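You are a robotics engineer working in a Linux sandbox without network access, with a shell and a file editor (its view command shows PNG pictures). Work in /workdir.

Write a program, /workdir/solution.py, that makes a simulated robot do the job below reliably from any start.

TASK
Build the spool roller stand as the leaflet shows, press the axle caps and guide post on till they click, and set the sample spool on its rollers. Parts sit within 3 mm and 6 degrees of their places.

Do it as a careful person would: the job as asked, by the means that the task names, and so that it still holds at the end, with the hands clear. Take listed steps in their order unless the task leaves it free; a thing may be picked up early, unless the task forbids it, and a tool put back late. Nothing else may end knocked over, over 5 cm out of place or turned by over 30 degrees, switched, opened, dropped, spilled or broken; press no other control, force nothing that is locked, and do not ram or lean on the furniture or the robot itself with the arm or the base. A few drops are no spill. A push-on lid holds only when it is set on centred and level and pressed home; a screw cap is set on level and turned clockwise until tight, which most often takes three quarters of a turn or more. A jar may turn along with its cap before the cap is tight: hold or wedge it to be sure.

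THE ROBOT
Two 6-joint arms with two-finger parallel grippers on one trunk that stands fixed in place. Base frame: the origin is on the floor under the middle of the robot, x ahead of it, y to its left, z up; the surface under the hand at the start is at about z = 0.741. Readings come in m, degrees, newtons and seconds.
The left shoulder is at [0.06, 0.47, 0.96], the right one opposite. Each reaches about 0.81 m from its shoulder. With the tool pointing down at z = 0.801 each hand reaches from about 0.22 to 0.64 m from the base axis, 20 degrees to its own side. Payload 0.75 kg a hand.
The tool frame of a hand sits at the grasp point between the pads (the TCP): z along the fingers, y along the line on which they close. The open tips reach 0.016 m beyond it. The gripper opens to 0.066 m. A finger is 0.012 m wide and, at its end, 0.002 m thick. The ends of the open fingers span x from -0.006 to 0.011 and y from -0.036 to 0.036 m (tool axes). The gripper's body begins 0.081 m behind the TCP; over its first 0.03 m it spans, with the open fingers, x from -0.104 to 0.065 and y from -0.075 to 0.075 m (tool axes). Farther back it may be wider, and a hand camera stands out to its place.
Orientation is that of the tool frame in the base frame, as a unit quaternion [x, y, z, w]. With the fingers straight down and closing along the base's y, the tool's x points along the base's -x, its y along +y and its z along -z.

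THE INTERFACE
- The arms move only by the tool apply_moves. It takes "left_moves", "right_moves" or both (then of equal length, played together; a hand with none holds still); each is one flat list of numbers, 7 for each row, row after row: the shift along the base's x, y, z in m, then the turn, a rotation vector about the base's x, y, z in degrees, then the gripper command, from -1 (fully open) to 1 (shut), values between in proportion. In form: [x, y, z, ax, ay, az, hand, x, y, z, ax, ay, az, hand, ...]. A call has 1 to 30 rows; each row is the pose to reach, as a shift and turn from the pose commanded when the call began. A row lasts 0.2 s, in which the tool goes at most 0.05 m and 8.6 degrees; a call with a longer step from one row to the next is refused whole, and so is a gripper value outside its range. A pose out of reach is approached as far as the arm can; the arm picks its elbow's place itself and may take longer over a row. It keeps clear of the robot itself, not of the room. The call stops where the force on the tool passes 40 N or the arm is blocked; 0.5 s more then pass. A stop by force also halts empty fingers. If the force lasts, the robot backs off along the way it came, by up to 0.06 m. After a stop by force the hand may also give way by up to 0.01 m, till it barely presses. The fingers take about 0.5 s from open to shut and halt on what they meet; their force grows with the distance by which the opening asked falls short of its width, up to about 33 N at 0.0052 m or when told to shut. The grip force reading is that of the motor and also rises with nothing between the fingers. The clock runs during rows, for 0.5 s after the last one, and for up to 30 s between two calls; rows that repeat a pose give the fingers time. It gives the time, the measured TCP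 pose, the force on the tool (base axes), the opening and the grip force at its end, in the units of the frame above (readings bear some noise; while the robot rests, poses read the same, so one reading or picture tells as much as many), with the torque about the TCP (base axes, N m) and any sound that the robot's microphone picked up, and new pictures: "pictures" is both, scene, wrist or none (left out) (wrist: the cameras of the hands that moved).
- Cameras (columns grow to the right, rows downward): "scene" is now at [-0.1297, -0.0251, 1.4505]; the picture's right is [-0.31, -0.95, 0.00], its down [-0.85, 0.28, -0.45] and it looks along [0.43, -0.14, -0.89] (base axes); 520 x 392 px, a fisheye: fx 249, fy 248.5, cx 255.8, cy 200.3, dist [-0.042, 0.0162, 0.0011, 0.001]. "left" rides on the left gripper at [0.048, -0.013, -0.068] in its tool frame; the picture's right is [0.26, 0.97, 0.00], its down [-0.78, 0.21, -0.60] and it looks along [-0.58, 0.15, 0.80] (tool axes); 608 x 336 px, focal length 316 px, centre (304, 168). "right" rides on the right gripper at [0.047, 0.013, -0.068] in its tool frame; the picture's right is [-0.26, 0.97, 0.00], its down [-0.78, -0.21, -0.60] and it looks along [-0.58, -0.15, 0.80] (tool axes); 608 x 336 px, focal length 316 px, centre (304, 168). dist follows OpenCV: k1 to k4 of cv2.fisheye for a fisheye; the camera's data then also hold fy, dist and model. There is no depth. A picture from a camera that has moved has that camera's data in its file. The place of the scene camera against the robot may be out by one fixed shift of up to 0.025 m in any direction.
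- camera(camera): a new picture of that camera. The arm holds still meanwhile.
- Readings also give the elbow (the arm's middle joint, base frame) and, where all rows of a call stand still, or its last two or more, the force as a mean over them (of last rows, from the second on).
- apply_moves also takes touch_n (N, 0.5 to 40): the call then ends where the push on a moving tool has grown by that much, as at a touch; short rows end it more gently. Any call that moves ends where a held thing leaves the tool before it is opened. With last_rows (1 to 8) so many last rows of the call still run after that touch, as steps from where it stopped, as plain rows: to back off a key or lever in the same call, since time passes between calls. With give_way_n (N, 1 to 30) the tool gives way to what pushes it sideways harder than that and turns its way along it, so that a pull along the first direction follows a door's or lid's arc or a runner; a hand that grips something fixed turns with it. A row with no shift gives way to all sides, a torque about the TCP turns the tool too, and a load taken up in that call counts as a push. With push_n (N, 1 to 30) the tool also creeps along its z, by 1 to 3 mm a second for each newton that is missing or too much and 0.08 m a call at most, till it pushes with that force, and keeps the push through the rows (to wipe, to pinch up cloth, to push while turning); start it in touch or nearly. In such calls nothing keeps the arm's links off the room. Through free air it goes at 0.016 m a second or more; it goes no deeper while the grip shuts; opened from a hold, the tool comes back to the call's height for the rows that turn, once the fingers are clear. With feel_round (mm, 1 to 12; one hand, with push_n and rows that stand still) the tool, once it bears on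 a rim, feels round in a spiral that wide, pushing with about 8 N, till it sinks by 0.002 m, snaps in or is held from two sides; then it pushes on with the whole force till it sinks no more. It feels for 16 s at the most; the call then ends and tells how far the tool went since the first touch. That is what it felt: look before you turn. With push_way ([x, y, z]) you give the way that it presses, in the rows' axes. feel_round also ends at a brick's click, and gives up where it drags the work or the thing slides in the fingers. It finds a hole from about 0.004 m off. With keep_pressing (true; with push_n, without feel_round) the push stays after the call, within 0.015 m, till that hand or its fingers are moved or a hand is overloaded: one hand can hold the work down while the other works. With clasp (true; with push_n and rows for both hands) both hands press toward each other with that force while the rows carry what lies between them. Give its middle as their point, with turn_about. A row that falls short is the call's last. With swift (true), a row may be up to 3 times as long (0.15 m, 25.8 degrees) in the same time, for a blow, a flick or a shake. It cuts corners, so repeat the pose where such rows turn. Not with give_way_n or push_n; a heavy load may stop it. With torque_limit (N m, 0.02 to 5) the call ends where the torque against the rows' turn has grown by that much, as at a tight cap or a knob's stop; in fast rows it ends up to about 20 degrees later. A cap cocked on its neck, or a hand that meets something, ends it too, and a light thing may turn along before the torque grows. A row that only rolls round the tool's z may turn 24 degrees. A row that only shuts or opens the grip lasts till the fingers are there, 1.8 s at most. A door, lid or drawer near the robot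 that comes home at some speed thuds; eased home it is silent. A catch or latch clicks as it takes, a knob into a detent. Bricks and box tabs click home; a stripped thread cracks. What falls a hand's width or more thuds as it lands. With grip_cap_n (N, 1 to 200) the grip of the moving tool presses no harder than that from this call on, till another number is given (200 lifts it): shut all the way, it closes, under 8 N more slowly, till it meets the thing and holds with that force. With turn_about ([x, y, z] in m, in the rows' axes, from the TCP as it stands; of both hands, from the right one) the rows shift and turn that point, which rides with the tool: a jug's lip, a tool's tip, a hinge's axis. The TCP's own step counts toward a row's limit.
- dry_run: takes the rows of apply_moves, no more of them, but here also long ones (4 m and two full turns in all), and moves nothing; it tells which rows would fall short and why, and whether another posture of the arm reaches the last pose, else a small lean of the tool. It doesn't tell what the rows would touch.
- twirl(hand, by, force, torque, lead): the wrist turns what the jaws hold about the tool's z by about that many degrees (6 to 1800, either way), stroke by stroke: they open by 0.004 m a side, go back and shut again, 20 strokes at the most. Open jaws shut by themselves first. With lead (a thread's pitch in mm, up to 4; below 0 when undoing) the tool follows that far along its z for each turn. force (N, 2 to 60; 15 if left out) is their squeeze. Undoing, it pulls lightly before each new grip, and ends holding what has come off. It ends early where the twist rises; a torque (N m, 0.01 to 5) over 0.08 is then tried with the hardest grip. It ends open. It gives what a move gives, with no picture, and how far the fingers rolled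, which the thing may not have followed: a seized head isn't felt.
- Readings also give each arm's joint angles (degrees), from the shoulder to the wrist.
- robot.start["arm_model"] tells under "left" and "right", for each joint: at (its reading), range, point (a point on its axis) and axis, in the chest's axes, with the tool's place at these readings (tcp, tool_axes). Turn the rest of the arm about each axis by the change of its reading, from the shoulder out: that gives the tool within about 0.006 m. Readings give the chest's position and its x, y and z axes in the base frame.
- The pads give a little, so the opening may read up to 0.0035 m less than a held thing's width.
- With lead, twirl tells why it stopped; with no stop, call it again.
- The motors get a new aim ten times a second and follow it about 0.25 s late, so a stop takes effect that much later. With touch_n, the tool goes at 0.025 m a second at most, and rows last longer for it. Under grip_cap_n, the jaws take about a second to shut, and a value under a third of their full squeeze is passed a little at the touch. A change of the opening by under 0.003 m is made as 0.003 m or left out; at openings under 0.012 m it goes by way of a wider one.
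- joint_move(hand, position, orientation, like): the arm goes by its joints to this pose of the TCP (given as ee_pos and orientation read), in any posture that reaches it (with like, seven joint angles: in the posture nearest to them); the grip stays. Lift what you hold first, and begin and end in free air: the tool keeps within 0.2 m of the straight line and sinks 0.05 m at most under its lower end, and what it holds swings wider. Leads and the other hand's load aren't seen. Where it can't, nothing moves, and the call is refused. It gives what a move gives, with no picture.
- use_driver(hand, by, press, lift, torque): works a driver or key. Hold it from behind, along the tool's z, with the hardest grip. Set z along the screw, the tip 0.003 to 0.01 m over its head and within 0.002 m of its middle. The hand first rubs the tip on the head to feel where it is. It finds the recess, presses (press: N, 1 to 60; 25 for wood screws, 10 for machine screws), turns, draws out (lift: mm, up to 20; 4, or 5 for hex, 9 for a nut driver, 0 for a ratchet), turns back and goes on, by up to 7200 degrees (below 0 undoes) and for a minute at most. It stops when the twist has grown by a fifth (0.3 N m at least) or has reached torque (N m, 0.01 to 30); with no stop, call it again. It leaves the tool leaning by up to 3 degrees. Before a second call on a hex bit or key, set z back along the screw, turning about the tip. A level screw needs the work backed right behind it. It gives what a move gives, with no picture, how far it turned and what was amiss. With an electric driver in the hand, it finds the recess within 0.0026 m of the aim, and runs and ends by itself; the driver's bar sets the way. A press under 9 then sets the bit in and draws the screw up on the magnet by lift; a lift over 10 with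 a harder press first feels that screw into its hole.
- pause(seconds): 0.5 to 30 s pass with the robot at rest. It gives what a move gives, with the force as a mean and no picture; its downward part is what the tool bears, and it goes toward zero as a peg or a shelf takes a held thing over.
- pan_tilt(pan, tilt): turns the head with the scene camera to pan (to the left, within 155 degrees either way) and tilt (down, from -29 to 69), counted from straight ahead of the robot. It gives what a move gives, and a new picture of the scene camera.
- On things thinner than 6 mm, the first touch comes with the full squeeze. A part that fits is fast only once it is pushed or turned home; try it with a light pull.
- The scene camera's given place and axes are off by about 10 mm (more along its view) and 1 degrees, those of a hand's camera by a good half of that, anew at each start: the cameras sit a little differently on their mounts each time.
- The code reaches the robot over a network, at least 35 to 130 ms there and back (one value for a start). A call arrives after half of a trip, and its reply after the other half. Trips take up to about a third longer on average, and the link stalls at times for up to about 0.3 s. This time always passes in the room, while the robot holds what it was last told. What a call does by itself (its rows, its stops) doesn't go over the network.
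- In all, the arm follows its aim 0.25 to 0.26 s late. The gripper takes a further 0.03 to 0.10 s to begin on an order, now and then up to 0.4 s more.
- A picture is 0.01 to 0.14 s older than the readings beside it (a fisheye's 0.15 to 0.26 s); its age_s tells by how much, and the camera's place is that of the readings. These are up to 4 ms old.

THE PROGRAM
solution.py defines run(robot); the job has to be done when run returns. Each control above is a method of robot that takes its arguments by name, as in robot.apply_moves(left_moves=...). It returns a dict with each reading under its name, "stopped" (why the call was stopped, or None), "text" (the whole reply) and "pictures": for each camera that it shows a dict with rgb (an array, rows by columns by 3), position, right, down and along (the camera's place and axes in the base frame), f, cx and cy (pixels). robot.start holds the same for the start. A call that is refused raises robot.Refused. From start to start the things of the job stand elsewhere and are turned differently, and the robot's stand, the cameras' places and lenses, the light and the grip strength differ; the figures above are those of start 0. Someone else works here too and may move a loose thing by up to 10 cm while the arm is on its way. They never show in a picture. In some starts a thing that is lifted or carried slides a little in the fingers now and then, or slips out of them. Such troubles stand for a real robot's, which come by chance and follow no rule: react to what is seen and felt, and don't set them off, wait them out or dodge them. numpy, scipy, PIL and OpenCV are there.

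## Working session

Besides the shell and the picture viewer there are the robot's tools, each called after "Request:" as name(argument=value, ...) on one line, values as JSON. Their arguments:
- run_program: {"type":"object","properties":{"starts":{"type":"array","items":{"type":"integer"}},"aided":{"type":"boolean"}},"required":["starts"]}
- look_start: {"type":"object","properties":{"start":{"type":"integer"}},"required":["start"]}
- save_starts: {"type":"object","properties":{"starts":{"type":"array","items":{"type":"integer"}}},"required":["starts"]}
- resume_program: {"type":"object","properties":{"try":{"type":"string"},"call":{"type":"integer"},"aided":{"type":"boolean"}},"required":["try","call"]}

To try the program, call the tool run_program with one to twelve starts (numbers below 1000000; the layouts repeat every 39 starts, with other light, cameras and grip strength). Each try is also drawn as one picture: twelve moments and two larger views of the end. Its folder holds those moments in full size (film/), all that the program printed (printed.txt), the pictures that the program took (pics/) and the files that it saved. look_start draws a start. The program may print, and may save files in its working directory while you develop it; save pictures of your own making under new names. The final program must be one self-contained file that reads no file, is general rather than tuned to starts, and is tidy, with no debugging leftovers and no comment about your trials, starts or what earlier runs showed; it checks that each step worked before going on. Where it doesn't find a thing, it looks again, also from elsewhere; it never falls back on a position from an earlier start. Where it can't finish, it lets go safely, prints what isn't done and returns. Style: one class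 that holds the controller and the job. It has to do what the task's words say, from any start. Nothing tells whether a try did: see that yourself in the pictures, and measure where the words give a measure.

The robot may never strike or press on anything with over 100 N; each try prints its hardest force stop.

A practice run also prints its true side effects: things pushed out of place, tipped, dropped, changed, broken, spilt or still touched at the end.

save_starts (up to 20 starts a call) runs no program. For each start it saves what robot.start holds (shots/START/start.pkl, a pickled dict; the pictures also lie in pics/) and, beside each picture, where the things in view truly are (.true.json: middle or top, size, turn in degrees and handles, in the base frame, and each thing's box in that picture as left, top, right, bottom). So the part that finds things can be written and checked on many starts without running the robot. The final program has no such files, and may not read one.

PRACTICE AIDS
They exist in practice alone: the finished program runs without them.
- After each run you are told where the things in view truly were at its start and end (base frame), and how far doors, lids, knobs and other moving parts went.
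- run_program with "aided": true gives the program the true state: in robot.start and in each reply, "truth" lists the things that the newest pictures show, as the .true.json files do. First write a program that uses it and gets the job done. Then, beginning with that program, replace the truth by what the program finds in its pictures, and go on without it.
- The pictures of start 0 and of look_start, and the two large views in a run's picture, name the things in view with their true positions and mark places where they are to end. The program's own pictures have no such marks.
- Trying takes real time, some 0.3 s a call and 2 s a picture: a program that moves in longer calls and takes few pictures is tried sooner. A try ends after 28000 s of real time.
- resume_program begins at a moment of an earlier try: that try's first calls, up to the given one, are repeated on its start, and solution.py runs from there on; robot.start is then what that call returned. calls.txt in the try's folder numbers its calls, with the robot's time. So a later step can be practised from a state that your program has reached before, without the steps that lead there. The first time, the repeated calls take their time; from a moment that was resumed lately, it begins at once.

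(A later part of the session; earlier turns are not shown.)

Request:
resume_program(try="025_start12", call=338, aided=true)

```text
start 12: the program ran to its end; ended at 784 s after 116 calls; force stops 0; side effects: none; picture: runs/039_start12/film.png
truly, at the start (base frame, m): roller stand base middle [0.444, -0.046, 0.757], turned -107.0 degrees; blue bearing middle [0.413, 0.212, 0.764], turned -160.0 degrees; blue bearing middle [0.438, 0.145, 0.764], turned -160.0 degrees; blue bearing middle [0.474, 0.235, 0.764], turned -160.0 degrees; blue bearing middle [0.499, 0.167, 0.764], turned -160.0 degrees; flanged roller middle [0.552, 0.225, 0.766], turned -160.0 degrees; flanged roller middle [0.618, 0.249, 0.766], turned -160.0 degrees; steel axle middle [0.392, -0.245, 0.762], turned -6.0 degrees; steel axle middle [0.445, -0.249, 0.762], turned -6.0 degrees; small sample spool middle [0.553, -0.254, 0.818], turned -4.0 degrees; filament guide post middle [0.284, -0.068, 0.778], turned -107.0 degrees; bearing rack middle [0.524, 0.215, 0.755], turned -70.0 degrees; axle rack middle [0.5, -0.25, 0.754], turned -94.0 degrees; planet gear middle [0.507, -0.426, 0.757], turned -86.0 degrees
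truly, at the end (base frame, m): roller stand base middle [0.434, 0.048, 0.757], turned -87.0 degrees; blue bearing middle [0.496, 0.015, 0.768], turned 12.0 degrees; blue bearing middle [0.416, 0.012, 0.768], turned 3.0 degrees; flanged roller middle [0.495, 0.051, 0.768], turned -11.0 degrees; flanged roller middle [0.414, 0.048, 0.767], turned -177.0 degrees; steel axle middle [0.496, -0.019, 0.766], turned -176.0 degrees; small sample spool middle [0.553, -0.254, 0.818], turned -4.0 degrees; black axle cap middle [0.333, 0.035, 0.753], turned 94.0 degrees; filament guide post middle [0.284, -0.068, 0.778], turned -107.0 degrees; bearing rack middle [0.521, 0.214, 0.755], turned -70.0 degrees; axle rack middle [0.5, -0.25, 0.754], turned -94.0 degrees; roller stand leaflet middle [0.786, -0.037, 0.877], turned -97.0 degrees; planet gear middle [0.507, -0.426, 0.757], turned -86.0 degrees
F0/-4 o25.3 0.4,1.2 B41 |93 1 1 t0
F2/5 o23.4 -0.8,0.7 B41 |91 0 0 t0
F3/9 o23.3 -0.0,-0.4 B41 |91 1 0 t0
F4/7 o22.6 0.5,-0.1 B41 |90 1 0 t0
F6/12 o22.0 0.2,-0.6 B41 |90 -1 0 t0
F8/9 o21.7 -0.0,-0.4 B41 |90 -1 0 t0
F9/10 o21.7 -0.3,-0.6 B41 |90 -2 0 t0
F10/10 o21.2 -0.4,-0.6 B41 |89 -2 0 t0
F12/17 o20.4 -0.4,0.1 B41 |89 -2 0 t0
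F14/19 o19.1 -0.3,-0.4 B41 |88 -2 0 t0
F15/21 o18.4 0.1,0.1 B42 |88 -2 0 t0
F16/22 o14.3 -1.3,1.4 B42 |83 -1 1 t1
F16/21 o9.2 -0.9,1.8 B42 |79 -1 1 t1
F16/22 o4.1 -0.9,0.9 B43 |75 -1 0 t1
F16/21 o0.8 0.2,0.7 B43 |71 -0 0 t1
F16/22 o-9.1 -3.9,2.0 B48 |69 -4 1 t2
0.7255822089653258 0.7924336303657857
EXC RuntimeError('there is no free way for the hand') ['build:1377', 'mount:1311', 'insert:1419', 'travel:863']
113 calls 19 pics 784.2 s; real 123
```

```bash
cd /workdir && python3 - <<'E'
s=open('tools/x3.py').read()
a=s.index("def insert")
s=s[:a]+'''def mount(self, n):
    arm, helper = self.arms['right'], self.arms['left']; self.read(self.reply); arm.opening, helper.opening = 28, 9; y = 60
    self.anchor(arm); self.anchor(helper); self.parts[6].pose = self.base.pose @ at(69, 60, 23); self.parts[6].on = self.base
    self.recheck(self.base, self.look(arm)); self.recheck(self.base, self.look(helper)); B = self.base.pose; way = B[:3, 0]; print(rel(self, y))
    p = nudges((60 + 57 + 18, y, 24), -X, Y, 0, [45], 0, [1])[0]; P = B @ p.tool
    self.set_fingers(arm, 0); self.travel(arm, P @ BACK_OFF); self.glide(arm, P, within=MM)
    g = nudges((22, y, 26), X, Y, 24, [-35], 9, [-1])[0]; T = B @ g.tool
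    self.set_fingers(helper, 33); self.travel(helper, T @ BACK_OFF); self.close_on(helper, self.base, g); helper.push = -Z * 8; self.drive(helper, helper.q, False)
    self.glide(arm, B @ at(-10) @ p.tool, stride=3 * MM, free=False)
    feed(self, arm, B @ at(-82) @ p.tool, way, 37, helper, 8, .85, y, 3)
    self.release(arm, p); self.release(helper, g); self.look(helper); print(rel(self, y))
    raise RuntimeError('end')
Builder.mount = mount
'''
s=s.replace("helper.q, 0, np","helper.q, 6, np")
open('tools/x4.py','w').write(s)
E
python3 tools/resume.py 025_start12 6 tools/x4.py; wc -l runs/039_start12/calls.txt
```

```text
025_start12 call 338
454 runs/039_start12/calls.txt
```

Request:
resume_program(try="039_start12", call=454, aided=true)

```text
start 12: the program ran to its end; ended at 789 s after 8 calls; force stops 0; side effects: none; picture: runs/040_start12/film.png
truly, at the start (base frame, m): roller stand base middle [0.444, -0.046, 0.757], turned -107.0 degrees; blue bearing middle [0.413, 0.212, 0.764], turned -160.0 degrees; blue bearing middle [0.438, 0.145, 0.764], turned -160.0 degrees; blue bearing middle [0.474, 0.235, 0.764], turned -160.0 degrees; blue bearing middle [0.499, 0.167, 0.764], turned -160.0 degrees; flanged roller middle [0.552, 0.225, 0.766], turned -160.0 degrees; flanged roller middle [0.618, 0.249, 0.766], turned -160.0 degrees; steel axle middle [0.392, -0.245, 0.762], turned -6.0 degrees; steel axle middle [0.445, -0.249, 0.762], turned -6.0 degrees; small sample spool middle [0.553, -0.254, 0.818], turned -4.0 degrees; filament guide post middle [0.284, -0.068, 0.778], turned -107.0 degrees; bearing rack middle [0.524, 0.215, 0.755], turned -70.0 degrees; axle rack middle [0.5, -0.25, 0.754], turned -94.0 degrees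; planet gear middle [0.507, -0.426, 0.757], turned -86.0 degrees
truly, at the end (base frame, m): roller stand base middle [0.434, 0.048, 0.757], turned -87.0 degrees; blue bearing middle [0.493, 0.087, 0.768], turned 3.0 degrees; blue bearing middle [0.496, 0.015, 0.768], turned 12.0 degrees; blue bearing middle [0.416, 0.012, 0.768], turned 3.0 degrees; flanged roller middle [0.495, 0.051, 0.768], turned -11.0 degrees; flanged roller middle [0.414, 0.048, 0.767], turned -177.0 degrees; steel axle middle [0.496, -0.019, 0.766], turned -176.0 degrees; small sample spool middle [0.553, -0.254, 0.818], turned -4.0 degrees; black axle cap middle [0.333, 0.035, 0.753], turned 94.0 degrees; filament guide post middle [0.284, -0.068, 0.778], turned -107.0 degrees; bearing rack middle [0.521, 0.214, 0.755], turned -70.0 degrees; axle rack middle [0.5, -0.25, 0.754], turned -94.0 degrees; roller stand leaflet middle [0.786, -0.037, 0.877], turned -97.0 degrees; planet gear middle [0.507, -0.426, 0.757], turned -86.0 degrees
B48 |36 0 0 t-6 |0 1 0 t-3 |70 -2 -2 t-4
EXC RuntimeError('there is no free way for the hand') ['build:1377', 'mount:1415', 'travel:863']
5 calls 2 pics 788.7 s; real 4
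```

```bash
cd /workdir && python3 - <<'E'
s=open('tools/x4.py').read()
s=s.replace("nudges((60 + 57 + 18, y, 24), -X, Y, 0, [45], 0, [1])[0]; P = B @ p.tool","[p for p in nudges((60 + 57 + 18, y, 23), -X, Y, 0, [30, 25, 20, 15], 0, [1]) if is_clear('right', B @ p.tool @ BACK_OFF, 0, self.bodies() + self.fence, self.table)][0]; P = B @ p.tool; print(p.tool[:3, 2])")
s=s.replace("24, [-35], 9","24, [-42], 9").replace("at(-82) @ p.tool","at(-82, 0, 4) @ p.tool")
open('tools/x4.py','w').write(s)
E
python3 tools/resume.py 025_start12 6 tools/x4.py
```

```text
025_start12 call 338
```

Request:
resume_program(try="039_start12", call=454, aided=true)

```text
start 12: the program ran to its end; ended at 787 s after 7 calls; force stops 0; side effects: none; picture: runs/041_start12/film.png
truly, at the start (base frame, m): roller stand base middle [0.444, -0.046, 0.757], turned -107.0 degrees; blue bearing middle [0.413, 0.212, 0.764], turned -160.0 degrees; blue bearing middle [0.438, 0.145, 0.764], turned -160.0 degrees; blue bearing middle [0.474, 0.235, 0.764], turned -160.0 degrees; blue bearing middle [0.499, 0.167, 0.764], turned -160.0 degrees; flanged roller middle [0.552, 0.225, 0.766], turned -160.0 degrees; flanged roller middle [0.618, 0.249, 0.766], turned -160.0 degrees; steel axle middle [0.392, -0.245, 0.762], turned -6.0 degrees; steel axle middle [0.445, -0.249, 0.762], turned -6.0 degrees; small sample spool middle [0.553, -0.254, 0.818], turned -4.0 degrees; filament guide post middle [0.284, -0.068, 0.778], turned -107.0 degrees; bearing rack middle [0.524, 0.215, 0.755], turned -70.0 degrees; axle rack middle [0.5, -0.25, 0.754], turned -94.0 degrees; planet gear middle [0.507, -0.426, 0.757], turned -86.0 degrees
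truly, at the end (base frame, m): roller stand base middle [0.434, 0.048, 0.757], turned -87.0 degrees; blue bearing middle [0.493, 0.087, 0.768], turned 3.0 degrees; blue bearing middle [0.496, 0.015, 0.768], turned 12.0 degrees; blue bearing middle [0.416, 0.012, 0.768], turned 3.0 degrees; flanged roller middle [0.495, 0.051, 0.768], turned -11.0 degrees; flanged roller middle [0.414, 0.048, 0.767], turned -177.0 degrees; steel axle middle [0.496, -0.019, 0.766], turned -176.0 degrees; small sample spool middle [0.553, -0.254, 0.818], turned -4.0 degrees; black axle cap middle [0.333, 0.035, 0.753], turned 94.0 degrees; filament guide post middle [0.284, -0.068, 0.778], turned -107.0 degrees; bearing rack middle [0.521, 0.214, 0.755], turned -70.0 degrees; axle rack middle [0.5, -0.25, 0.754], turned -94.0 degrees; roller stand leaflet middle [0.786, -0.037, 0.877], turned -97.0 degrees; planet gear middle [0.507, -0.426, 0.757], turned -86.0 degrees
B48 |36 0 0 t-6 |0 1 0 t-3 |70 -2 -2 t-4
EXC IndexError('list index out of range') ['build:1377', 'mount:1414']
4 calls 2 pics 787.0 s; real 3
```

```bash
cd /workdir && python3 - <<'E'
s=open('tools/x4.py').read()
a=s.index("def mount")
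s=s[:a]+'''def mount(self, n):
    arm, helper = self.arms['right'], self.arms['left']; self.read(self.reply); arm.opening, helper.opening = 0, 0; y = 60
    for h in arm, helper: self.aim_at(h, (h.q - h.offset))
    self.anchor(arm); self.anchor(helper); self.parts[6].pose = self.base.pose @ at(25, 60, 24); self.parts[6].on = self.base
    self.release(arm, Record(opening=28)); self.release(helper, Record(opening=44))
    self.recheck(self.base, self.look(helper)); B = self.base.pose; way = B[:3, 0]; print(rel(self, y))
    g = nudges((22, y, 26), X, Y, 24, [-42], 9, [-1])[0]; T = B @ g.tool
    p = [p for p in nudges((90, y, 25), -X, Y, 0, [40, 30, 25, 20, 15], 0) if is_clear('right', pose(Z * .03) @ B @ p.tool, 0, self.bodies() + self.fence, self.table)][0]; P = B @ p.tool; print(p.tool[0, :3])
    self.set_fingers(arm, 0); self.travel(arm, pose(Z * .03) @ P); self.glide(arm, P, within=MM)
    self.set_fingers(helper, 33); self.travel(helper, T @ BACK_OFF); self.close_on(helper, self.base, g); helper.push = -Z * 8; self.drive(helper, helper.q, False)
    self.glide(arm, B @ at(-10) @ p.tool, stride=3 * MM, free=False)
    feed(self, arm, B @ at(-37) @ p.tool, way, 37, helper, 8, .85, y, 3)
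    self.release(arm, p); self.release(helper, g); self.look(helper); print(rel(self, y))
    raise RuntimeError('end')
Builder.mount = mount
'''
open('tools/x4.py','w').write(s)
E
python3 tools/resume.py 025_start12 6 tools/x4.py
```

```text
025_start12 call 338
```

Request:
resume_program(try="038_start12", call=464, aided=true)

```text
start 12: the program ran to its end; ended at 864 s after 78 calls; force stops 0; side effects: rs roller is still touched; rs axle is still touched; picture: runs/042_start12/film.png
truly, at the start (base frame, m): roller stand base middle [0.444, -0.046, 0.757], turned -107.0 degrees; blue bearing middle [0.413, 0.212, 0.764], turned -160.0 degrees; blue bearing middle [0.438, 0.145, 0.764], turned -160.0 degrees; blue bearing middle [0.474, 0.235, 0.764], turned -160.0 degrees; blue bearing middle [0.499, 0.167, 0.764], turned -160.0 degrees; flanged roller middle [0.552, 0.225, 0.766], turned -160.0 degrees; flanged roller middle [0.618, 0.249, 0.766], turned -160.0 degrees; steel axle middle [0.392, -0.245, 0.762], turned -6.0 degrees; steel axle middle [0.445, -0.249, 0.762], turned -6.0 degrees; small sample spool middle [0.553, -0.254, 0.818], turned -4.0 degrees; filament guide post middle [0.284, -0.068, 0.778], turned -107.0 degrees; bearing rack middle [0.524, 0.215, 0.755], turned -70.0 degrees; axle rack middle [0.5, -0.25, 0.754], turned -94.0 degrees; planet gear middle [0.507, -0.426, 0.757], turned -86.0 degrees
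truly, at the end (base frame, m): roller stand base middle [0.437, 0.042, 0.757], turned -90.0 degrees; blue bearing middle [0.497, 0.079, 0.768], turned 0.0 degrees; blue bearing middle [0.497, 0.007, 0.768], turned -8.0 degrees; blue bearing middle [0.417, 0.006, 0.768], turned 0.0 degrees; flanged roller middle [0.497, 0.042, 0.767], turned 0.0 degrees; flanged roller middle [0.417, 0.043, 0.767], turned -180.0 degrees; steel axle middle [0.497, 0.023, 0.768], turned 180.0 degrees; steel axle middle [0.445, -0.249, 0.762], turned -6.0 degrees; small sample spool middle [0.553, -0.254, 0.818], turned -4.0 degrees; black axle cap middle [0.339, 0.188, 0.753], turned 78.0 degrees; filament guide post middle [0.284, -0.068, 0.778], turned -107.0 degrees; bearing rack middle [0.521, 0.214, 0.755], turned -70.0 degrees; axle rack middle [0.5, -0.25, 0.754], turned -94.0 degrees; roller stand leaflet middle [0.786, -0.037, 0.877], turned -97.0 degrees; planet gear middle [0.507, -0.426, 0.757], turned -86.0 degrees; planet gear middle [0.586, -0.446, 0.757], turned -79.0 degrees
B41 |35 0 0 t4 |32 0 0 t-1
[ 0.77  0.   -0.64]
F6/2 o36.7 0.3,0.1 B41 |34 0 0 t5 |32 0 0 t1
F9/15 o36.5 -0.3,0.0 B41 |34 0 0 t5 |32 0 0 t1
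F12/17 o36.2 0.1,-0.4 B42 |36 -1 0 t5 |33 -1 0 t1
F15/15 o36.1 0.5,-0.3 B42 |36 -1 0 t6 |33 -1 0 t1
F18/20 o36.1 -0.8,-0.1 B42 |36 -1 0 t6 |33 -1 0 t1
F21/25 o33.1 -0.5,1.8 B42 |35 0 0 t6 |29 0 0 t1
F21/24 o31.3 0.1,0.8 B42 |35 0 0 t6 |27 0 0 t1
EXC RuntimeError('stopped in row 3 (right hand): the arm was blocked (hand on something outside); the commanded pose is now the measured one') ['build:1377', 'mount:1421', 'feed:1405', 'drive:1476', 'drive:810', 'hop:800', 'send:792', 'heed_stop:782']
75 calls 8 pics 863.6 s; real 96
```

```bash
cd /workdir && grep -E "REFUSED|TEXT" runs/042_start12/ev.txt | cut -c1-260 | head -12; python3 - <<'E'
import cv2
im=cv2.imread('/workdir/runs/042_start12/film.png'); cv2.imwrite('/workdir/v/a.png',im[600:])
E
```

```text
  58  853.5 REFUSED it found no way there; nothing moved
  61  854.8 REFUSED it found no way there; nothing moved
  63  856.1 REFUSED it found no way there; nothing moved
  66  857.3 REFUSED it found no way there; nothing moved
  68  858.6 REFUSED it found no way there; nothing moved
  71  859.9 REFUSED it found no way there; nothing moved
  73  861.2 REFUSED it found no way there; nothing moved
  74  862.8 TEXT stops so far: 1
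  74  862.8 TEXT stopped in row 3 (right hand): the arm was blocked (hand on something outside); the commanded pose is now the measured one
  75  863.6 TEXT stops so far: 1
```

View /workdir/v/a.png

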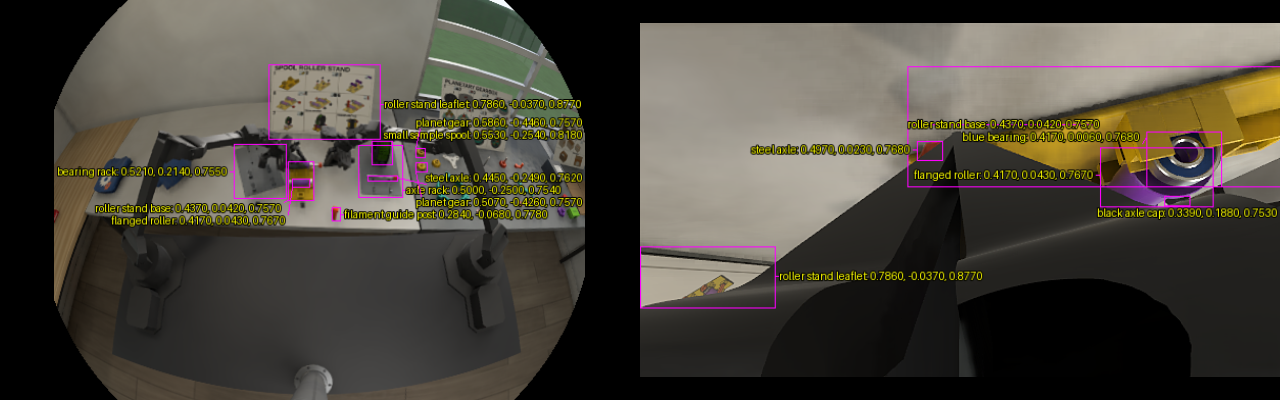

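```bash
cd /workdir && python3 - <<'E'
s=open('tools/x4.py').read()
a=s.index("    g = nudges((22")
s=s[:a]+'''    self.park(helper)
    opts = [B @ at(55.8, y, 32.3, Y * 6) @ g.tool for g in pinches((0, 0, 0), X, 50, [0, 15, -15, 30, -30])]
    T = min([T for T in opts if is_clear('right', pose(Z * .02) @ T, 66, self.bodies() + self.fence, self.table)], key=lambda T: strain('right', T)); print(strain('right', T))
    self.set_fingers(arm, 66); self.travel(arm, T @ BACK_OFF); v = self.look(arm); self.recheck(self.base, v)
    for t in self.parts[4], self.parts[6]: self.recheck(t, v, certainty((8, 8, 1, 1, 1, 1))); print(twist(inv(self.base.pose) @ t.pose)[:3] / MM)
    B = self.base.pose; xs = [(inv(B) @ t.pose)[0, 3] / MM for t in (self.parts[4], self.parts[6])]; T[:3, 3] += apply(B, np.array([(sum(xs) + 81.15) / 2, y, 32.3]) * MM) - apply(T, FINGERTIPS)
    self.glide(arm, pose(Z * 7 * MM) @ T, within=.5 * MM); self.glide(arm, pose(-Z * 1.5 * MM) @ T, stride=4 * MM, free=False); self.look(arm); print(rel(self, y))
    for o in 60, 55, 50, 45, 40, 0, 1, 0:
        self.set_fingers(arm, o); self.look(arm); print(o, arm.width, self.reply['right_grip_force'], rel(self, y))
    self.release(arm, Record(opening=66)); self.look(arm); print(rel(self, y))
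    raise RuntimeError('end')
Builder.mount = mount
'''
s=s.replace("at(25, 60, 24)","at(32, 60, 24)")
open('tools/x5.py','w').write(s)
E
python3 tools/resume.py 025_start12 6 tools/x5.py
```

```text
025_start12 call 338
```

Request:
resume_program(try="038_start12", call=468, aided=true)

```text
start 12: the program ran to its end; ended at 882 s after 62 calls; force stops 0; side effects: none; picture: runs/043_start12/film.png
truly, at the start (base frame, m): roller stand base middle [0.444, -0.046, 0.757], turned -107.0 degrees; blue bearing middle [0.413, 0.212, 0.764], turned -160.0 degrees; blue bearing middle [0.438, 0.145, 0.764], turned -160.0 degrees; blue bearing middle [0.474, 0.235, 0.764], turned -160.0 degrees; blue bearing middle [0.499, 0.167, 0.764], turned -160.0 degrees; flanged roller middle [0.552, 0.225, 0.766], turned -160.0 degrees; flanged roller middle [0.618, 0.249, 0.766], turned -160.0 degrees; steel axle middle [0.392, -0.245, 0.762], turned -6.0 degrees; steel axle middle [0.445, -0.249, 0.762], turned -6.0 degrees; small sample spool middle [0.553, -0.254, 0.818], turned -4.0 degrees; filament guide post middle [0.284, -0.068, 0.778], turned -107.0 degrees; bearing rack middle [0.524, 0.215, 0.755], turned -70.0 degrees; axle rack middle [0.5, -0.25, 0.754], turned -94.0 degrees; planet gear middle [0.507, -0.426, 0.757], turned -86.0 degrees
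truly, at the end (base frame, m): roller stand base middle [0.438, 0.041, 0.757], turned -90.0 degrees; blue bearing middle [0.498, 0.079, 0.773], turned -60.0 degrees; blue bearing middle [0.498, 0.005, 0.768], turned -6.0 degrees; blue bearing middle [0.418, 0.077, 0.768], turned 0.0 degrees; flanged roller middle [0.498, 0.04, 0.77], turned 11.0 degrees; flanged roller middle [0.418, 0.041, 0.767], turned 180.0 degrees; steel axle middle [0.498, 0.026, 0.77], turned -177.0 degrees; steel axle middle [0.445, -0.249, 0.762], turned -6.0 degrees; small sample spool middle [0.553, -0.254, 0.818], turned -4.0 degrees; filament guide post middle [0.284, -0.068, 0.778], turned -107.0 degrees; bearing rack middle [0.521, 0.214, 0.755], turned -70.0 degrees; axle rack middle [0.5, -0.25, 0.754], turned -94.0 degrees; roller stand leaflet middle [0.786, -0.037, 0.877], turned -97.0 degrees; blue t-shirt middle [0.529, 0.604, 0.766], its own corners (two of the hem, then the upper outer ends) [[0.478, 0.583, 0.747], [0.534, 0.609, 0.746], [0.559, 0.54, 0.745], [0.492, 0.721, 0.746]], the middle of its top edge [0.577, 0.636, 0.746], 22% lying open; planet gear middle [0.507, -0.426, 0.757], turned -86.0 degrees
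B41 |35 0 0 t5 |25 0 0 t0
0.4905139901754147
[ 0.12 59.68 23.41]
[26.91 59.42 24.28]
B41 |35 0 0 t5 |25 0 0 t0
60 0.06 0.1 B41 |35 0 0 t5 |25 0 0 t0
55 0.0554 0.9 B42 |36 -1 0 t4 |1 -0 1 t2 |25 -0 0 t-1
50 0.0543 12.6 B42 |35 -1 0 t4 |1 -0 1 t4 |25 -0 0 t-3
45 0.0504 19.5 B42 |-37 0 1 t-6 |35 0 0 t4 |1 0 2 t4 |21 0 1 t-3
40 0.0469 22.0 B42 |-37 0 3 t-6 |35 0 0 t5 |1 0 2 t4 |18 0 1 t-3
0 0.0449 33.1 B41 |-38 0 3 t-13 |35 0 0 t5 |1 0 2 t4 |16 0 1 t-2
1 0.0442 33.4 B41 |-38 0 3 t-16 |35 0 1 t5 |1 0 2 t4 |16 0 1 t-3
0 0.0423 32.8 B41 |-38 0 5 t-18 |36 -1 0 t4 |2 0 3 t6 |15 0 2 t-4
B41 |-38 0 5 t-19 |36 0 0 t4 |1 0 2 t4 |15 0 2 t-4
EXC RuntimeError('end') ['build:1377', 'mount:1426']
59 calls 12 pics 881.7 s; real 110
```

```bash
cd /workdir && python3 - <<'E'
s=open('tools/x4.py').read()
a=s.index("    g = nudges((22")
s=s[:a]+'''    g = nudges((-43, y, 22), X, Y, 0, [-30], 19, [-1])[0]; T = B @ g.tool
    p = nudges((84, y, 25), -X, Y, 0, [30], 0)[1]; P = B @ p.tool; print(p.tool[0, :3], g.tool[0, :3])
    self.set_fingers(arm, 0); self.travel(arm, pose(Z * .03) @ P); self.glide(arm, P, within=MM)
    self.set_fingers(helper, 19); self.travel(helper, T @ BACK_OFF); self.glide(helper, pose(-way * 3 * MM) @ T, within=MM); self.glide(helper, T, free=False)
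    self.glide(arm, B @ at(-4) @ p.tool, stride=3 * MM, free=False)
    feed(self, arm, B @ at(-31, 0, .5) @ p.tool, way, 40, helper, 0, 1, y, 3)
    self.release(arm, p); self.release(helper, g); self.look(helper); print(rel(self, y))
    raise RuntimeError('end')
Builder.mount = mount
'''
s=s.replace("{h[1]:.1f},{h[2]:.1f}', rel","{h[1]:.1f},{h[2]:.1f}', (self.base.pose[:3, :3].T @ gap(forward('left', stay), helper.pose)[:3] / MM).round(1), rel")
open('tools/x5.py','w').write(s)
E
python3 tools/resume.py 025_start12 6 tools/x5.py
```

```text
025_start12 call 338
```

Request:
resume_program(try="038_start12", call=468, aided=true)

```text
start 12: the program ran to its end; ended at 860 s after 65 calls; force stops 0; side effects: none; picture: runs/044_start12/film.png
truly, at the start (base frame, m): roller stand base middle [0.444, -0.046, 0.757], turned -107.0 degrees; blue bearing middle [0.413, 0.212, 0.764], turned -160.0 degrees; blue bearing middle [0.438, 0.145, 0.764], turned -160.0 degrees; blue bearing middle [0.474, 0.235, 0.764], turned -160.0 degrees; blue bearing middle [0.499, 0.167, 0.764], turned -160.0 degrees; flanged roller middle [0.552, 0.225, 0.766], turned -160.0 degrees; flanged roller middle [0.618, 0.249, 0.766], turned -160.0 degrees; steel axle middle [0.392, -0.245, 0.762], turned -6.0 degrees; steel axle middle [0.445, -0.249, 0.762], turned -6.0 degrees; small sample spool middle [0.553, -0.254, 0.818], turned -4.0 degrees; filament guide post middle [0.284, -0.068, 0.778], turned -107.0 degrees; bearing rack middle [0.524, 0.215, 0.755], turned -70.0 degrees; axle rack middle [0.5, -0.25, 0.754], turned -94.0 degrees; planet gear middle [0.507, -0.426, 0.757], turned -86.0 degrees
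truly, at the end (base frame, m): roller stand base middle [0.437, 0.03, 0.757], turned -93.0 degrees; blue bearing middle [0.499, 0.063, 0.768], turned 2.0 degrees; blue bearing middle [0.495, -0.009, 0.768], turned -11.0 degrees; blue bearing middle [0.419, 0.067, 0.768], turned -3.0 degrees; blue bearing middle [0.415, -0.004, 0.768], turned -3.0 degrees; flanged roller middle [0.498, 0.027, 0.768], turned -2.0 degrees; flanged roller middle [0.417, 0.032, 0.767], turned 177.0 degrees; steel axle middle [0.496, 0.002, 0.768], turned 176.0 degrees; steel axle middle [0.445, -0.249, 0.762], turned -6.0 degrees; small sample spool middle [0.553, -0.254, 0.818], turned -4.0 degrees; black axle cap middle [0.339, 0.188, 0.753], turned 78.0 degrees; black axle cap middle [0.333, 0.035, 0.753], turned 94.0 degrees; filament guide post middle [0.284, -0.068, 0.778], turned -107.0 degrees; bearing rack middle [0.521, 0.214, 0.755], turned -70.0 degrees; axle rack middle [0.5, -0.25, 0.754], turned -94.0 degrees; roller stand leaflet middle [0.786, -0.037, 0.877], turned -97.0 degrees
B41 |35 0 0 t5 |25 0 0 t0
[ 0.87  0.   -0.5 ] [0.87 0.   0.5 ]
F6/-2 o14.0 -10.6,4.2 [ 13.  -10.2   0.6] B37 |-36 -0 0 t6 |35 0 0 t6 |25 1 0 t-1
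F5/8 o-7.0 -13.2,4.4 [14.3 -9.2  3.6] B32 |36 0 0 t5 |26 1 0 t-1
B30 |36 -0 0 t5 |25 0 0 t-1
EXC RuntimeError('end') ['build:1377', 'mount:1423']
62 calls 4 pics 859.7 s; real 83
```

```bash
cd /workdir && python3 - <<'E'
s=open('tools/x5.py').read()
s=s.replace("; self.release(helper, Record(opening=44))","; helper.push = -Z * 18; self.drive(helper, helper.q, False)").replace("self.recheck(self.base, self.look(helper)); B =","B =")
a=s.index("    self.set_fingers(helper, 19)"); b=s.index("    self.glide(arm, B @ at(-4)")
s=s[:a]+s[b:]
s=s.replace("helper, 0, 1, y, 3)","helper, 18, .7, y, 3)").replace("self.release(helper, g)","self.release(helper, Record(opening=44))")
open('tools/x5.py','w').write(s)
E
python3 tools/resume.py 025_start12 6 tools/x5.py
```

```text
025_start12 call 338
```

Request:
resume_program(try="038_start12", call=468, aided=true)

```text
start 12: the program ran to its end; ended at 808 s after 13 calls; force stops 0; side effects: rs base is still touched; picture: runs/045_start12/film.png
truly, at the start (base frame, m): roller stand base middle [0.444, -0.046, 0.757], turned -107.0 degrees; blue bearing middle [0.413, 0.212, 0.764], turned -160.0 degrees; blue bearing middle [0.438, 0.145, 0.764], turned -160.0 degrees; blue bearing middle [0.474, 0.235, 0.764], turned -160.0 degrees; blue bearing middle [0.499, 0.167, 0.764], turned -160.0 degrees; flanged roller middle [0.552, 0.225, 0.766], turned -160.0 degrees; flanged roller middle [0.618, 0.249, 0.766], turned -160.0 degrees; steel axle middle [0.392, -0.245, 0.762], turned -6.0 degrees; steel axle middle [0.445, -0.249, 0.762], turned -6.0 degrees; small sample spool middle [0.553, -0.254, 0.818], turned -4.0 degrees; filament guide post middle [0.284, -0.068, 0.778], turned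 -107.0 degrees; bearing rack middle [0.524, 0.215, 0.755], turned -70.0 degrees; axle rack middle [0.5, -0.25, 0.754], turned -94.0 degrees; planet gear middle [0.507, -0.426, 0.757], turned -86.0 degrees
truly, at the end (base frame, m): roller stand base middle [0.438, 0.041, 0.757], turned -90.0 degrees; blue bearing middle [0.497, 0.077, 0.768], turned 0.0 degrees; blue bearing middle [0.498, 0.006, 0.768], turned -7.0 degrees; flanged roller middle [0.498, 0.042, 0.768], turned 1.0 degrees; flanged roller middle [0.418, 0.041, 0.767], turned -180.0 degrees; steel axle middle [0.498, 0.016, 0.768], turned 179.0 degrees; steel axle middle [0.445, -0.249, 0.762], turned -6.0 degrees; small sample spool middle [0.553, -0.254, 0.818], turned -4.0 degrees; filament guide post middle [0.284, -0.068, 0.778], turned -107.0 degrees; bearing rack middle [0.521, 0.214, 0.755], turned -70.0 degrees; axle rack middle [0.5, -0.25, 0.754], turned -94.0 degrees; roller stand leaflet middle [0.786, -0.037, 0.877], turned -97.0 degrees; planet gear middle [0.507, -0.426, 0.757], turned -86.0 degrees
EXC TypeError("'NoneType' object is not iterable") ['build:1377', 'mount:1415', 'rel:1390']
10 calls 0 pics 807.6 s; real 19
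```

```bash
cd /workdir && sed -i 's/way = B\[:3, 0\]; print(rel(self, y))/way = B[:3, 0]/' tools/x5.py && python3 tools/resume.py 025_start12 6 tools/x5.py
```

```text
025_start12 call 338
```

Request:
resume_program(try="038_start12", call=468, aided=true)

```text
start 12: the program ran to its end; ended at 836 s after 50 calls; force stops 0; side effects: rs base is still touched; picture: runs/046_start12/film.png
truly, at the start (base frame, m): roller stand base middle [0.444, -0.046, 0.757], turned -107.0 degrees; blue bearing middle [0.413, 0.212, 0.764], turned -160.0 degrees; blue bearing middle [0.438, 0.145, 0.764], turned -160.0 degrees; blue bearing middle [0.474, 0.235, 0.764], turned -160.0 degrees; blue bearing middle [0.499, 0.167, 0.764], turned -160.0 degrees; flanged roller middle [0.552, 0.225, 0.766], turned -160.0 degrees; flanged roller middle [0.618, 0.249, 0.766], turned -160.0 degrees; steel axle middle [0.392, -0.245, 0.762], turned -6.0 degrees; steel axle middle [0.445, -0.249, 0.762], turned -6.0 degrees; small sample spool middle [0.553, -0.254, 0.818], turned -4.0 degrees; filament guide post middle [0.284, -0.068, 0.778], turned -107.0 degrees; bearing rack middle [0.524, 0.215, 0.755], turned -70.0 degrees; axle rack middle [0.5, -0.25, 0.754], turned -94.0 degrees; planet gear middle [0.507, -0.426, 0.757], turned -86.0 degrees
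truly, at the end (base frame, m): roller stand base middle [0.438, 0.042, 0.757], turned -90.0 degrees; blue bearing middle [0.497, 0.079, 0.768], turned -28.0 degrees; blue bearing middle [0.418, 0.006, 0.769], turned -1.0 degrees; flanged roller middle [0.498, 0.043, 0.768], turned -1.0 degrees; flanged roller middle [0.418, 0.042, 0.767], turned -177.0 degrees; steel axle middle [0.498, 0.025, 0.769], turned 180.0 degrees; steel axle middle [0.445, -0.249, 0.762], turned -6.0 degrees; small sample spool middle [0.553, -0.254, 0.818], turned -4.0 degrees; filament guide post middle [0.284, -0.068, 0.778], turned -107.0 degrees; bearing rack middle [0.521, 0.214, 0.755], turned -70.0 degrees; axle rack middle [0.5, -0.25, 0.754], turned -94.0 degrees; roller stand leaflet middle [0.786, -0.037, 0.877], turned -97.0 degrees; planet gear middle [0.507, -0.426, 0.757], turned -86.0 degrees
[ 0.87  0.   -0.5 ] [0.87 0.   0.5 ]
F6/7 o29.2 -0.2,-0.5 [ 0.  -0.1 -0. ] B41 |35 1 0 t6 |25 1 0 t0
F9/14 o29.2 -0.7,-1.1 [ 0.  -0.1 -0. ] B41 |35 1 0 t6 |25 1 0 t0
F12/15 o29.0 -0.7,-0.4 [-0.1 -0.1 -0.1] B41 |35 1 0 t6 |24 0 0 t1
F15/15 o28.7 1.0,0.5 [-0.2 -0.1 -0.1] B41 |35 1 0 t6 |24 0 0 t1
F18/14 o23.1 -3.3,1.3 [-0.1 -0.1 -0.1] B41 |35 1 0 t6 |19 1 0 t0
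F18/27 o22.8 -1.0,-2.7 [-0.4 -0.1 -0.1] B41 |35 1 1 t6 |18 1 0 t1
F21/18 o21.8 -0.3,-1.7 [-0.4 -0.  -0.3] B41 |-37 0 0 t-6 |35 1 0 t6 |18 1 0 t0
EXC RuntimeError('stopped in row 3 (right hand): the arm was blocked; the commanded pose is now the measured one') ['build:1377', 'mount:1420', 'feed:1405', 'drive:1475', 'drive:810', 'hop:800', 'send:792', 'heed_stop:782']
47 calls 7 pics 835.9 s; real 78
```

```bash
cd /workdir && cat > /tmp/a1.py <<'E'
exec(open('/workdir/tools/dev.py').read())
for r in '046','042','038':
    L=pickle.load(open(glob.glob(f'/workdir/runs/{r}*')[0]+'/log.pkl','rb')); prev=0; last={}
    for d in L['drv']:
        n,h=d[:2]; ref=''.join('R' if isinstance(c[2],str) else c[0][0] for c in L['calls'][prev:n]); prev=n
        A,C=forward(h,d[5]),forward(h,d[8]); last[h]=A,C
        if abs(d[7][1])>8 and (r!='038' or n>118) and (h=='right' or 'R' in ref):
            o=last['left' if h=='right' else 'right']
            def dist(T,U): return min(distance(a,apply(inv(T)@U,b.points)).min() for a in hand_shapes(20) for b in hand_shapes(20))/MM
            print(r,n,h[0],ref,d[7].round(0),'lead',(gap(A,C)/U).round(0),((d[8]-d[5])/DEG).round(1),'d AA %.0f CA %.0f CC %.0f'%(dist(A,o[0]),dist(C,o[0]),dist(C,o[1])))
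E
python3 /tmp/a1.py
```

```text
046 24 r j [-0.  9.  0.] lead [-18.  33.  18.   3.  -1.   2.] [ 3.2 -0.7 -1.4  1.7 -0.2 -0. ] d AA 30 CA 18 CC 13
046 27 r j [-0. 12.  0.] lead [-19.  44.  40.   4.  -3.   3.] [ 3.9 -2.7 -1.3  2.1 -0.7  0.1] d AA 30 CA 23 CC 21
046 30 r j [-0. 15.  0.] lead [-30.  51.  31.   4.  -2.   4.] [ 5.  -1.8 -1.5  2.5 -0.4 -0.1] d AA 29 CA 17 CC 3
046 33 r j [-0. 18.  0.] lead [-42.  57.  29.   4.  -1.   5.] [ 6.1 -1.8 -0.9  2.3 -0.5 -0. ] d AA 24 CA 8 CC -8
046 37 r jj [-0. 18.  0.] lead [-39.  58.  26.   4.  -1.   4.] [ 6.  -1.1 -1.7  2.6 -0.8  0.1] d AA 25 CA 3 CC -12
046 41 r jj [-0. 21.  0.] lead [-44.  70.  49.   6.  -2.   5.] [ 7.  -3.1 -1.7  3.2 -1.   0.3] d AA 24 CA 13 CC -9
046 44 l cRa [  0. -17. -18.] lead [-42. -43.   2.  -1.   0.  -6.] [-5.8 -0.2  0.3 -0.9 -0.1  0.5] d AA 26 CA -9 CC -13
042 49 r j [-0.  9. -0.] lead [-18.  33.  16.   2.  -1.   3.] [ 3.4 -0.6 -1.3  1.2  0.   0.2] d AA 61 CA 31 CC 17
042 52 r j [-0. 12. -0.] lead [-24.  41.  19.   3.  -1.   3.] [ 4.2 -0.8 -1.3  2.  -0.  -0.4] d AA 60 CA 27 CC -0
042 55 r j [-0. 15. -0.] lead [-32.  50.  29.   3.  -1.   4.] [ 5.3 -1.8 -1.1  2.3  0.1 -0.2] d AA 60 CA 24 CC -1
042 59 r Ra [-0. 18. -0.] lead [-42.  60.  31.   4.  -1.   5.] [ 6.7 -1.9 -1.2  2.5 -0.3 -0.1] d AA 60 CA 17 CC -1
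042 62 l cRa [  0. -18.  -8.] lead [-40. -50.  17.  -2.  -1.  -6.] [-5.8 -0.8 -1.1 -1.3  0.1  0.6] d AA 57 CA 18 CC -6
042 64 r Ra [-0. 21. -0.] lead [-47.  64.  24.   3.  -1.   6.] [ 7.2 -0.9 -1.6  2.6 -0.1 -0.3] d AA 58 CA 14 CC -7
042 67 l cRa [  0. -18.  -8.] lead [-45. -47.  11.  -1.   0.  -5.] [-5.8 -0.7 -0.5 -1.   0.5 -0.5] d AA 55 CA 21 CC -9
042 69 r Ra [-0. 21. -0.] lead [-46.  63.  23.   3.  -1.   6.] [ 7.1 -0.9 -1.9  1.9  0.1  0.6] d AA 57 CA 12 CC -6
042 72 l cRa [  0. -20.  -8.] lead [-49. -55.  10.  -2.  -0.  -6.] [-6.8 -0.1 -1.  -1.7 -0.1  0.1] d AA 53 CA 17 CC -11
038 121 r jj [-0. 17. -0.] lead [-43.  59.  20.   3.  -1.   7.] [ 6.  -0.8 -1.8 -0.9 -1.5  0.3] d AA 22 CA 18 CC -9
038 125 r jj [-0. 17. -0.] lead [-44.  59.  20.   3.  -1.   8.] [ 6.  -0.7 -2.1  0.2 -1.4 -0.9] d AA 22 CA 17 CC -10
038 129 r jj [-0. 17. -0.] lead [-46.  60.  21.   3.  -1.   8.] [ 6.2 -0.8 -1.8 -1.1 -1.6  0.6] d AA 20 CA 17 CC -12
038 135 r RaRa [-0. 17. -0.] lead [-46.  60.  20.   3.  -1.   7.] [ 6.1 -0.7 -1.9 -0.5 -1.7  0.2] d AA 16 CA 17 CC -13
038 138 l cRa [  0. -12. -16.] lead [-31. -32.  -3.  -0.   1.  -4.] [-4.2  0.4  0.2 -0.7 -0.   0.4] d AA 14 CA -6 CC -12
038 142 r RaRa [-0. 17. -0.] lead [-48.  63.  22.   3.  -1.   8.] [ 6.2 -0.7 -2.3  0.  -1.9 -0.6] d AA 12 CA 15 CC -13
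038 145 l cRa [  0. -12. -16.] lead [-31. -32.  -3.  -0.   1.  -4.] [-4.2  0.4  0.2 -0.7 -0.   0.4] d AA 11 CA -8 CC -13
038 147 r Ra [-0. 17. -0.] lead [-46.  60.  22.   3.  -1.   7.] [ 5.9 -0.7 -2.2  0.3 -1.8 -0.5] d AA 9 CA 14 CC -15
```

```bash
cd /workdir && python3 - <<'E'
s=open('tools/x3.py').read()
a=s.index("def insert"); b=s.index("insert0, Builder")
s=s[:a]+'''def insert(self, arm, grip, step, seat, backing):
    helper = self.other(arm); y = step.seat[1, 3] / MM
    self.line_up(arm, grip, step, seat); self.back_up(helper, backing); B = self.base.pose; way = B[:3, 0]
    for out in 106, 97, 106, 97, 93, 90: self.glide(arm, self.holding_at(arm, B @ at(out) @ seat), free=out > 95)
    feed(self, arm, self.holding_at(arm, B @ seat), way, 22, helper, 16, .7, y, 2)
    raise RuntimeError('end')
'''+s[b:]
open('tools/x3.py','w').write(s)
E
python3 tools/resume.py 025_start0 6 tools/x3.py
```

```text
025_start0 call 352
```

Request:
resume_program(try="025_start0", call=352, aided=true)

```text
start 0: the program ran to its end; ended at 767 s after 135 calls; force stops 0; side effects: rs base is still touched; rs axle is still touched; picture: runs/047_start0/film.png
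truly, at the start (base frame, m): roller stand base middle [0.49, -0.024, 0.754], turned 17.0 degrees; blue bearing middle [0.387, 0.23, 0.761], turned -175.0 degrees; blue bearing middle [0.394, 0.158, 0.761], turned -175.0 degrees; blue bearing middle [0.452, 0.236, 0.761], turned -175.0 degrees; blue bearing middle [0.458, 0.164, 0.761], turned -175.0 degrees; flanged roller middle [0.525, 0.207, 0.763], turned -175.0 degrees; flanged roller middle [0.594, 0.213, 0.763], turned -175.0 degrees; steel axle middle [0.35, -0.217, 0.759], turned -3.0 degrees; steel axle middle [0.403, -0.218, 0.759], turned -3.0 degrees; small sample spool middle [0.511, -0.218, 0.815], turned -2.0 degrees; black axle cap middle [0.423, 0.355, 0.75], turned 75.0 degrees; filament guide post middle [0.327, 0.022, 0.775], turned -114.0 degrees; axle rack middle [0.458, -0.217, 0.75], turned -92.0 degrees; bearing rack middle [0.495, 0.204, 0.752], turned -85.0 degrees; planet gear middle [0.514, -0.374, 0.754], turned -84.0 degrees; ring gear middle [0.411, -0.477, 0.753], turned -91.0 degrees
truly, at the end (base frame, m): roller stand base middle [0.405, 0.017, 0.754], turned -144.0 degrees; blue bearing middle [0.469, -0.011, 0.765], turned -54.0 degrees; blue bearing middle [0.503, -0.028, 0.812], turned -25.0 degrees; blue bearing middle [0.422, 0.054, 0.765], turned -54.0 degrees; flanged roller middle [0.44, -0.031, 0.764], turned -54.0 degrees; flanged roller middle [0.393, 0.033, 0.764], turned -54.0 degrees; steel axle middle [0.455, -0.046, 0.794], turned -86.0 degrees; steel axle middle [0.403, -0.218, 0.759], turned -3.0 degrees; small sample spool middle [0.511, -0.218, 0.815], turned -2.0 degrees; filament guide post middle [0.312, 0.015, 0.775], turned -135.0 degrees;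 bearing rack middle [0.492, 0.205, 0.752], turned -85.0 degrees; axle rack middle [0.458, -0.217, 0.75], turned -92.0 degrees; planet gear middle [0.514, -0.374, 0.754], turned -84.0 degrees; roller stand leaflet middle [0.784, -0.032, 0.874], turned -91.0 degrees; planet gear middle [0.594, -0.39, 0.754], turned -77.0 degrees; planet gear middle [0.538, -0.449, 0.754], turned -91.0 degrees
F0/6 o89.1 -0.4,0.5 B20 |36 0 0 t-6 |92 0 1 t1
F2/8 o89.2 0.1,0.2 B20 |36 0 0 t-5 |92 0 1 t0
F4/10 o89.1 -0.2,-0.2 B20 |36 0 0 t-6 |92 0 1 t0
F6/7 o87.9 0.1,-0.1 B20 |36 0 0 t-6 |91 -0 1 t0
F8/14 o87.7 0.3,-0.1 B20 |36 0 0 t-6 |91 -0 1 t0
F10/13 o86.7 -0.3,0.2 B20 |35 1 0 t-6 |90 -1 1 t0
F12/17 o84.5 1.2,0.3 B20 |36 -1 1 t-6 |90 -2 1 t0
F12/20 o83.0 0.8,0.3 B20 |36 -1 1 t-6 |89 -3 1 t0
F14/16 o78.8 1.3,1.7 B21 |35 -0 2 t-7 |89 -4 3 t0
F14/19 o74.7 0.4,0.3 B21 |-37 -0 0 t-3 |34 -0 5 t-9 |-1 -0 1 t3 |87 -6 3 t-2
F14/17 o68.8 1.5,1.1 B21 |-38 0 0 t-8 |34 -0 10 t-7 |-2 0 4 t8 |86 -10 6 t-5
F14/22 o67.1 0.9,-0.9 B21 |-38 0 1 t-9 |34 -0 13 t-6 |-2 0 5 t9 |86 -10 7 t-7
F16/20 o59.5 3.3,1.9 B22 |33 0 15 t-8 |-2 0 6 t11 |85 -14 9 t-6
F15/21 o54.0 1.7,-0.1 B22 |34 1 18 t-10 |-3 0 8 t13
F15/4 o30.0 12.8,9.0 B4 |-1 -0 6 t18
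F14/17 o4.4 13.0,11.8 B4 |-1 -3 3 t2
F13/23 o-18.2 9.6,10.4 B17 |-2 -4 3 t0
EXC RuntimeError('end') ['build:1377', 'mount:1311', 'insert:1415']
132 calls 22 pics 767.0 s; real 190
```

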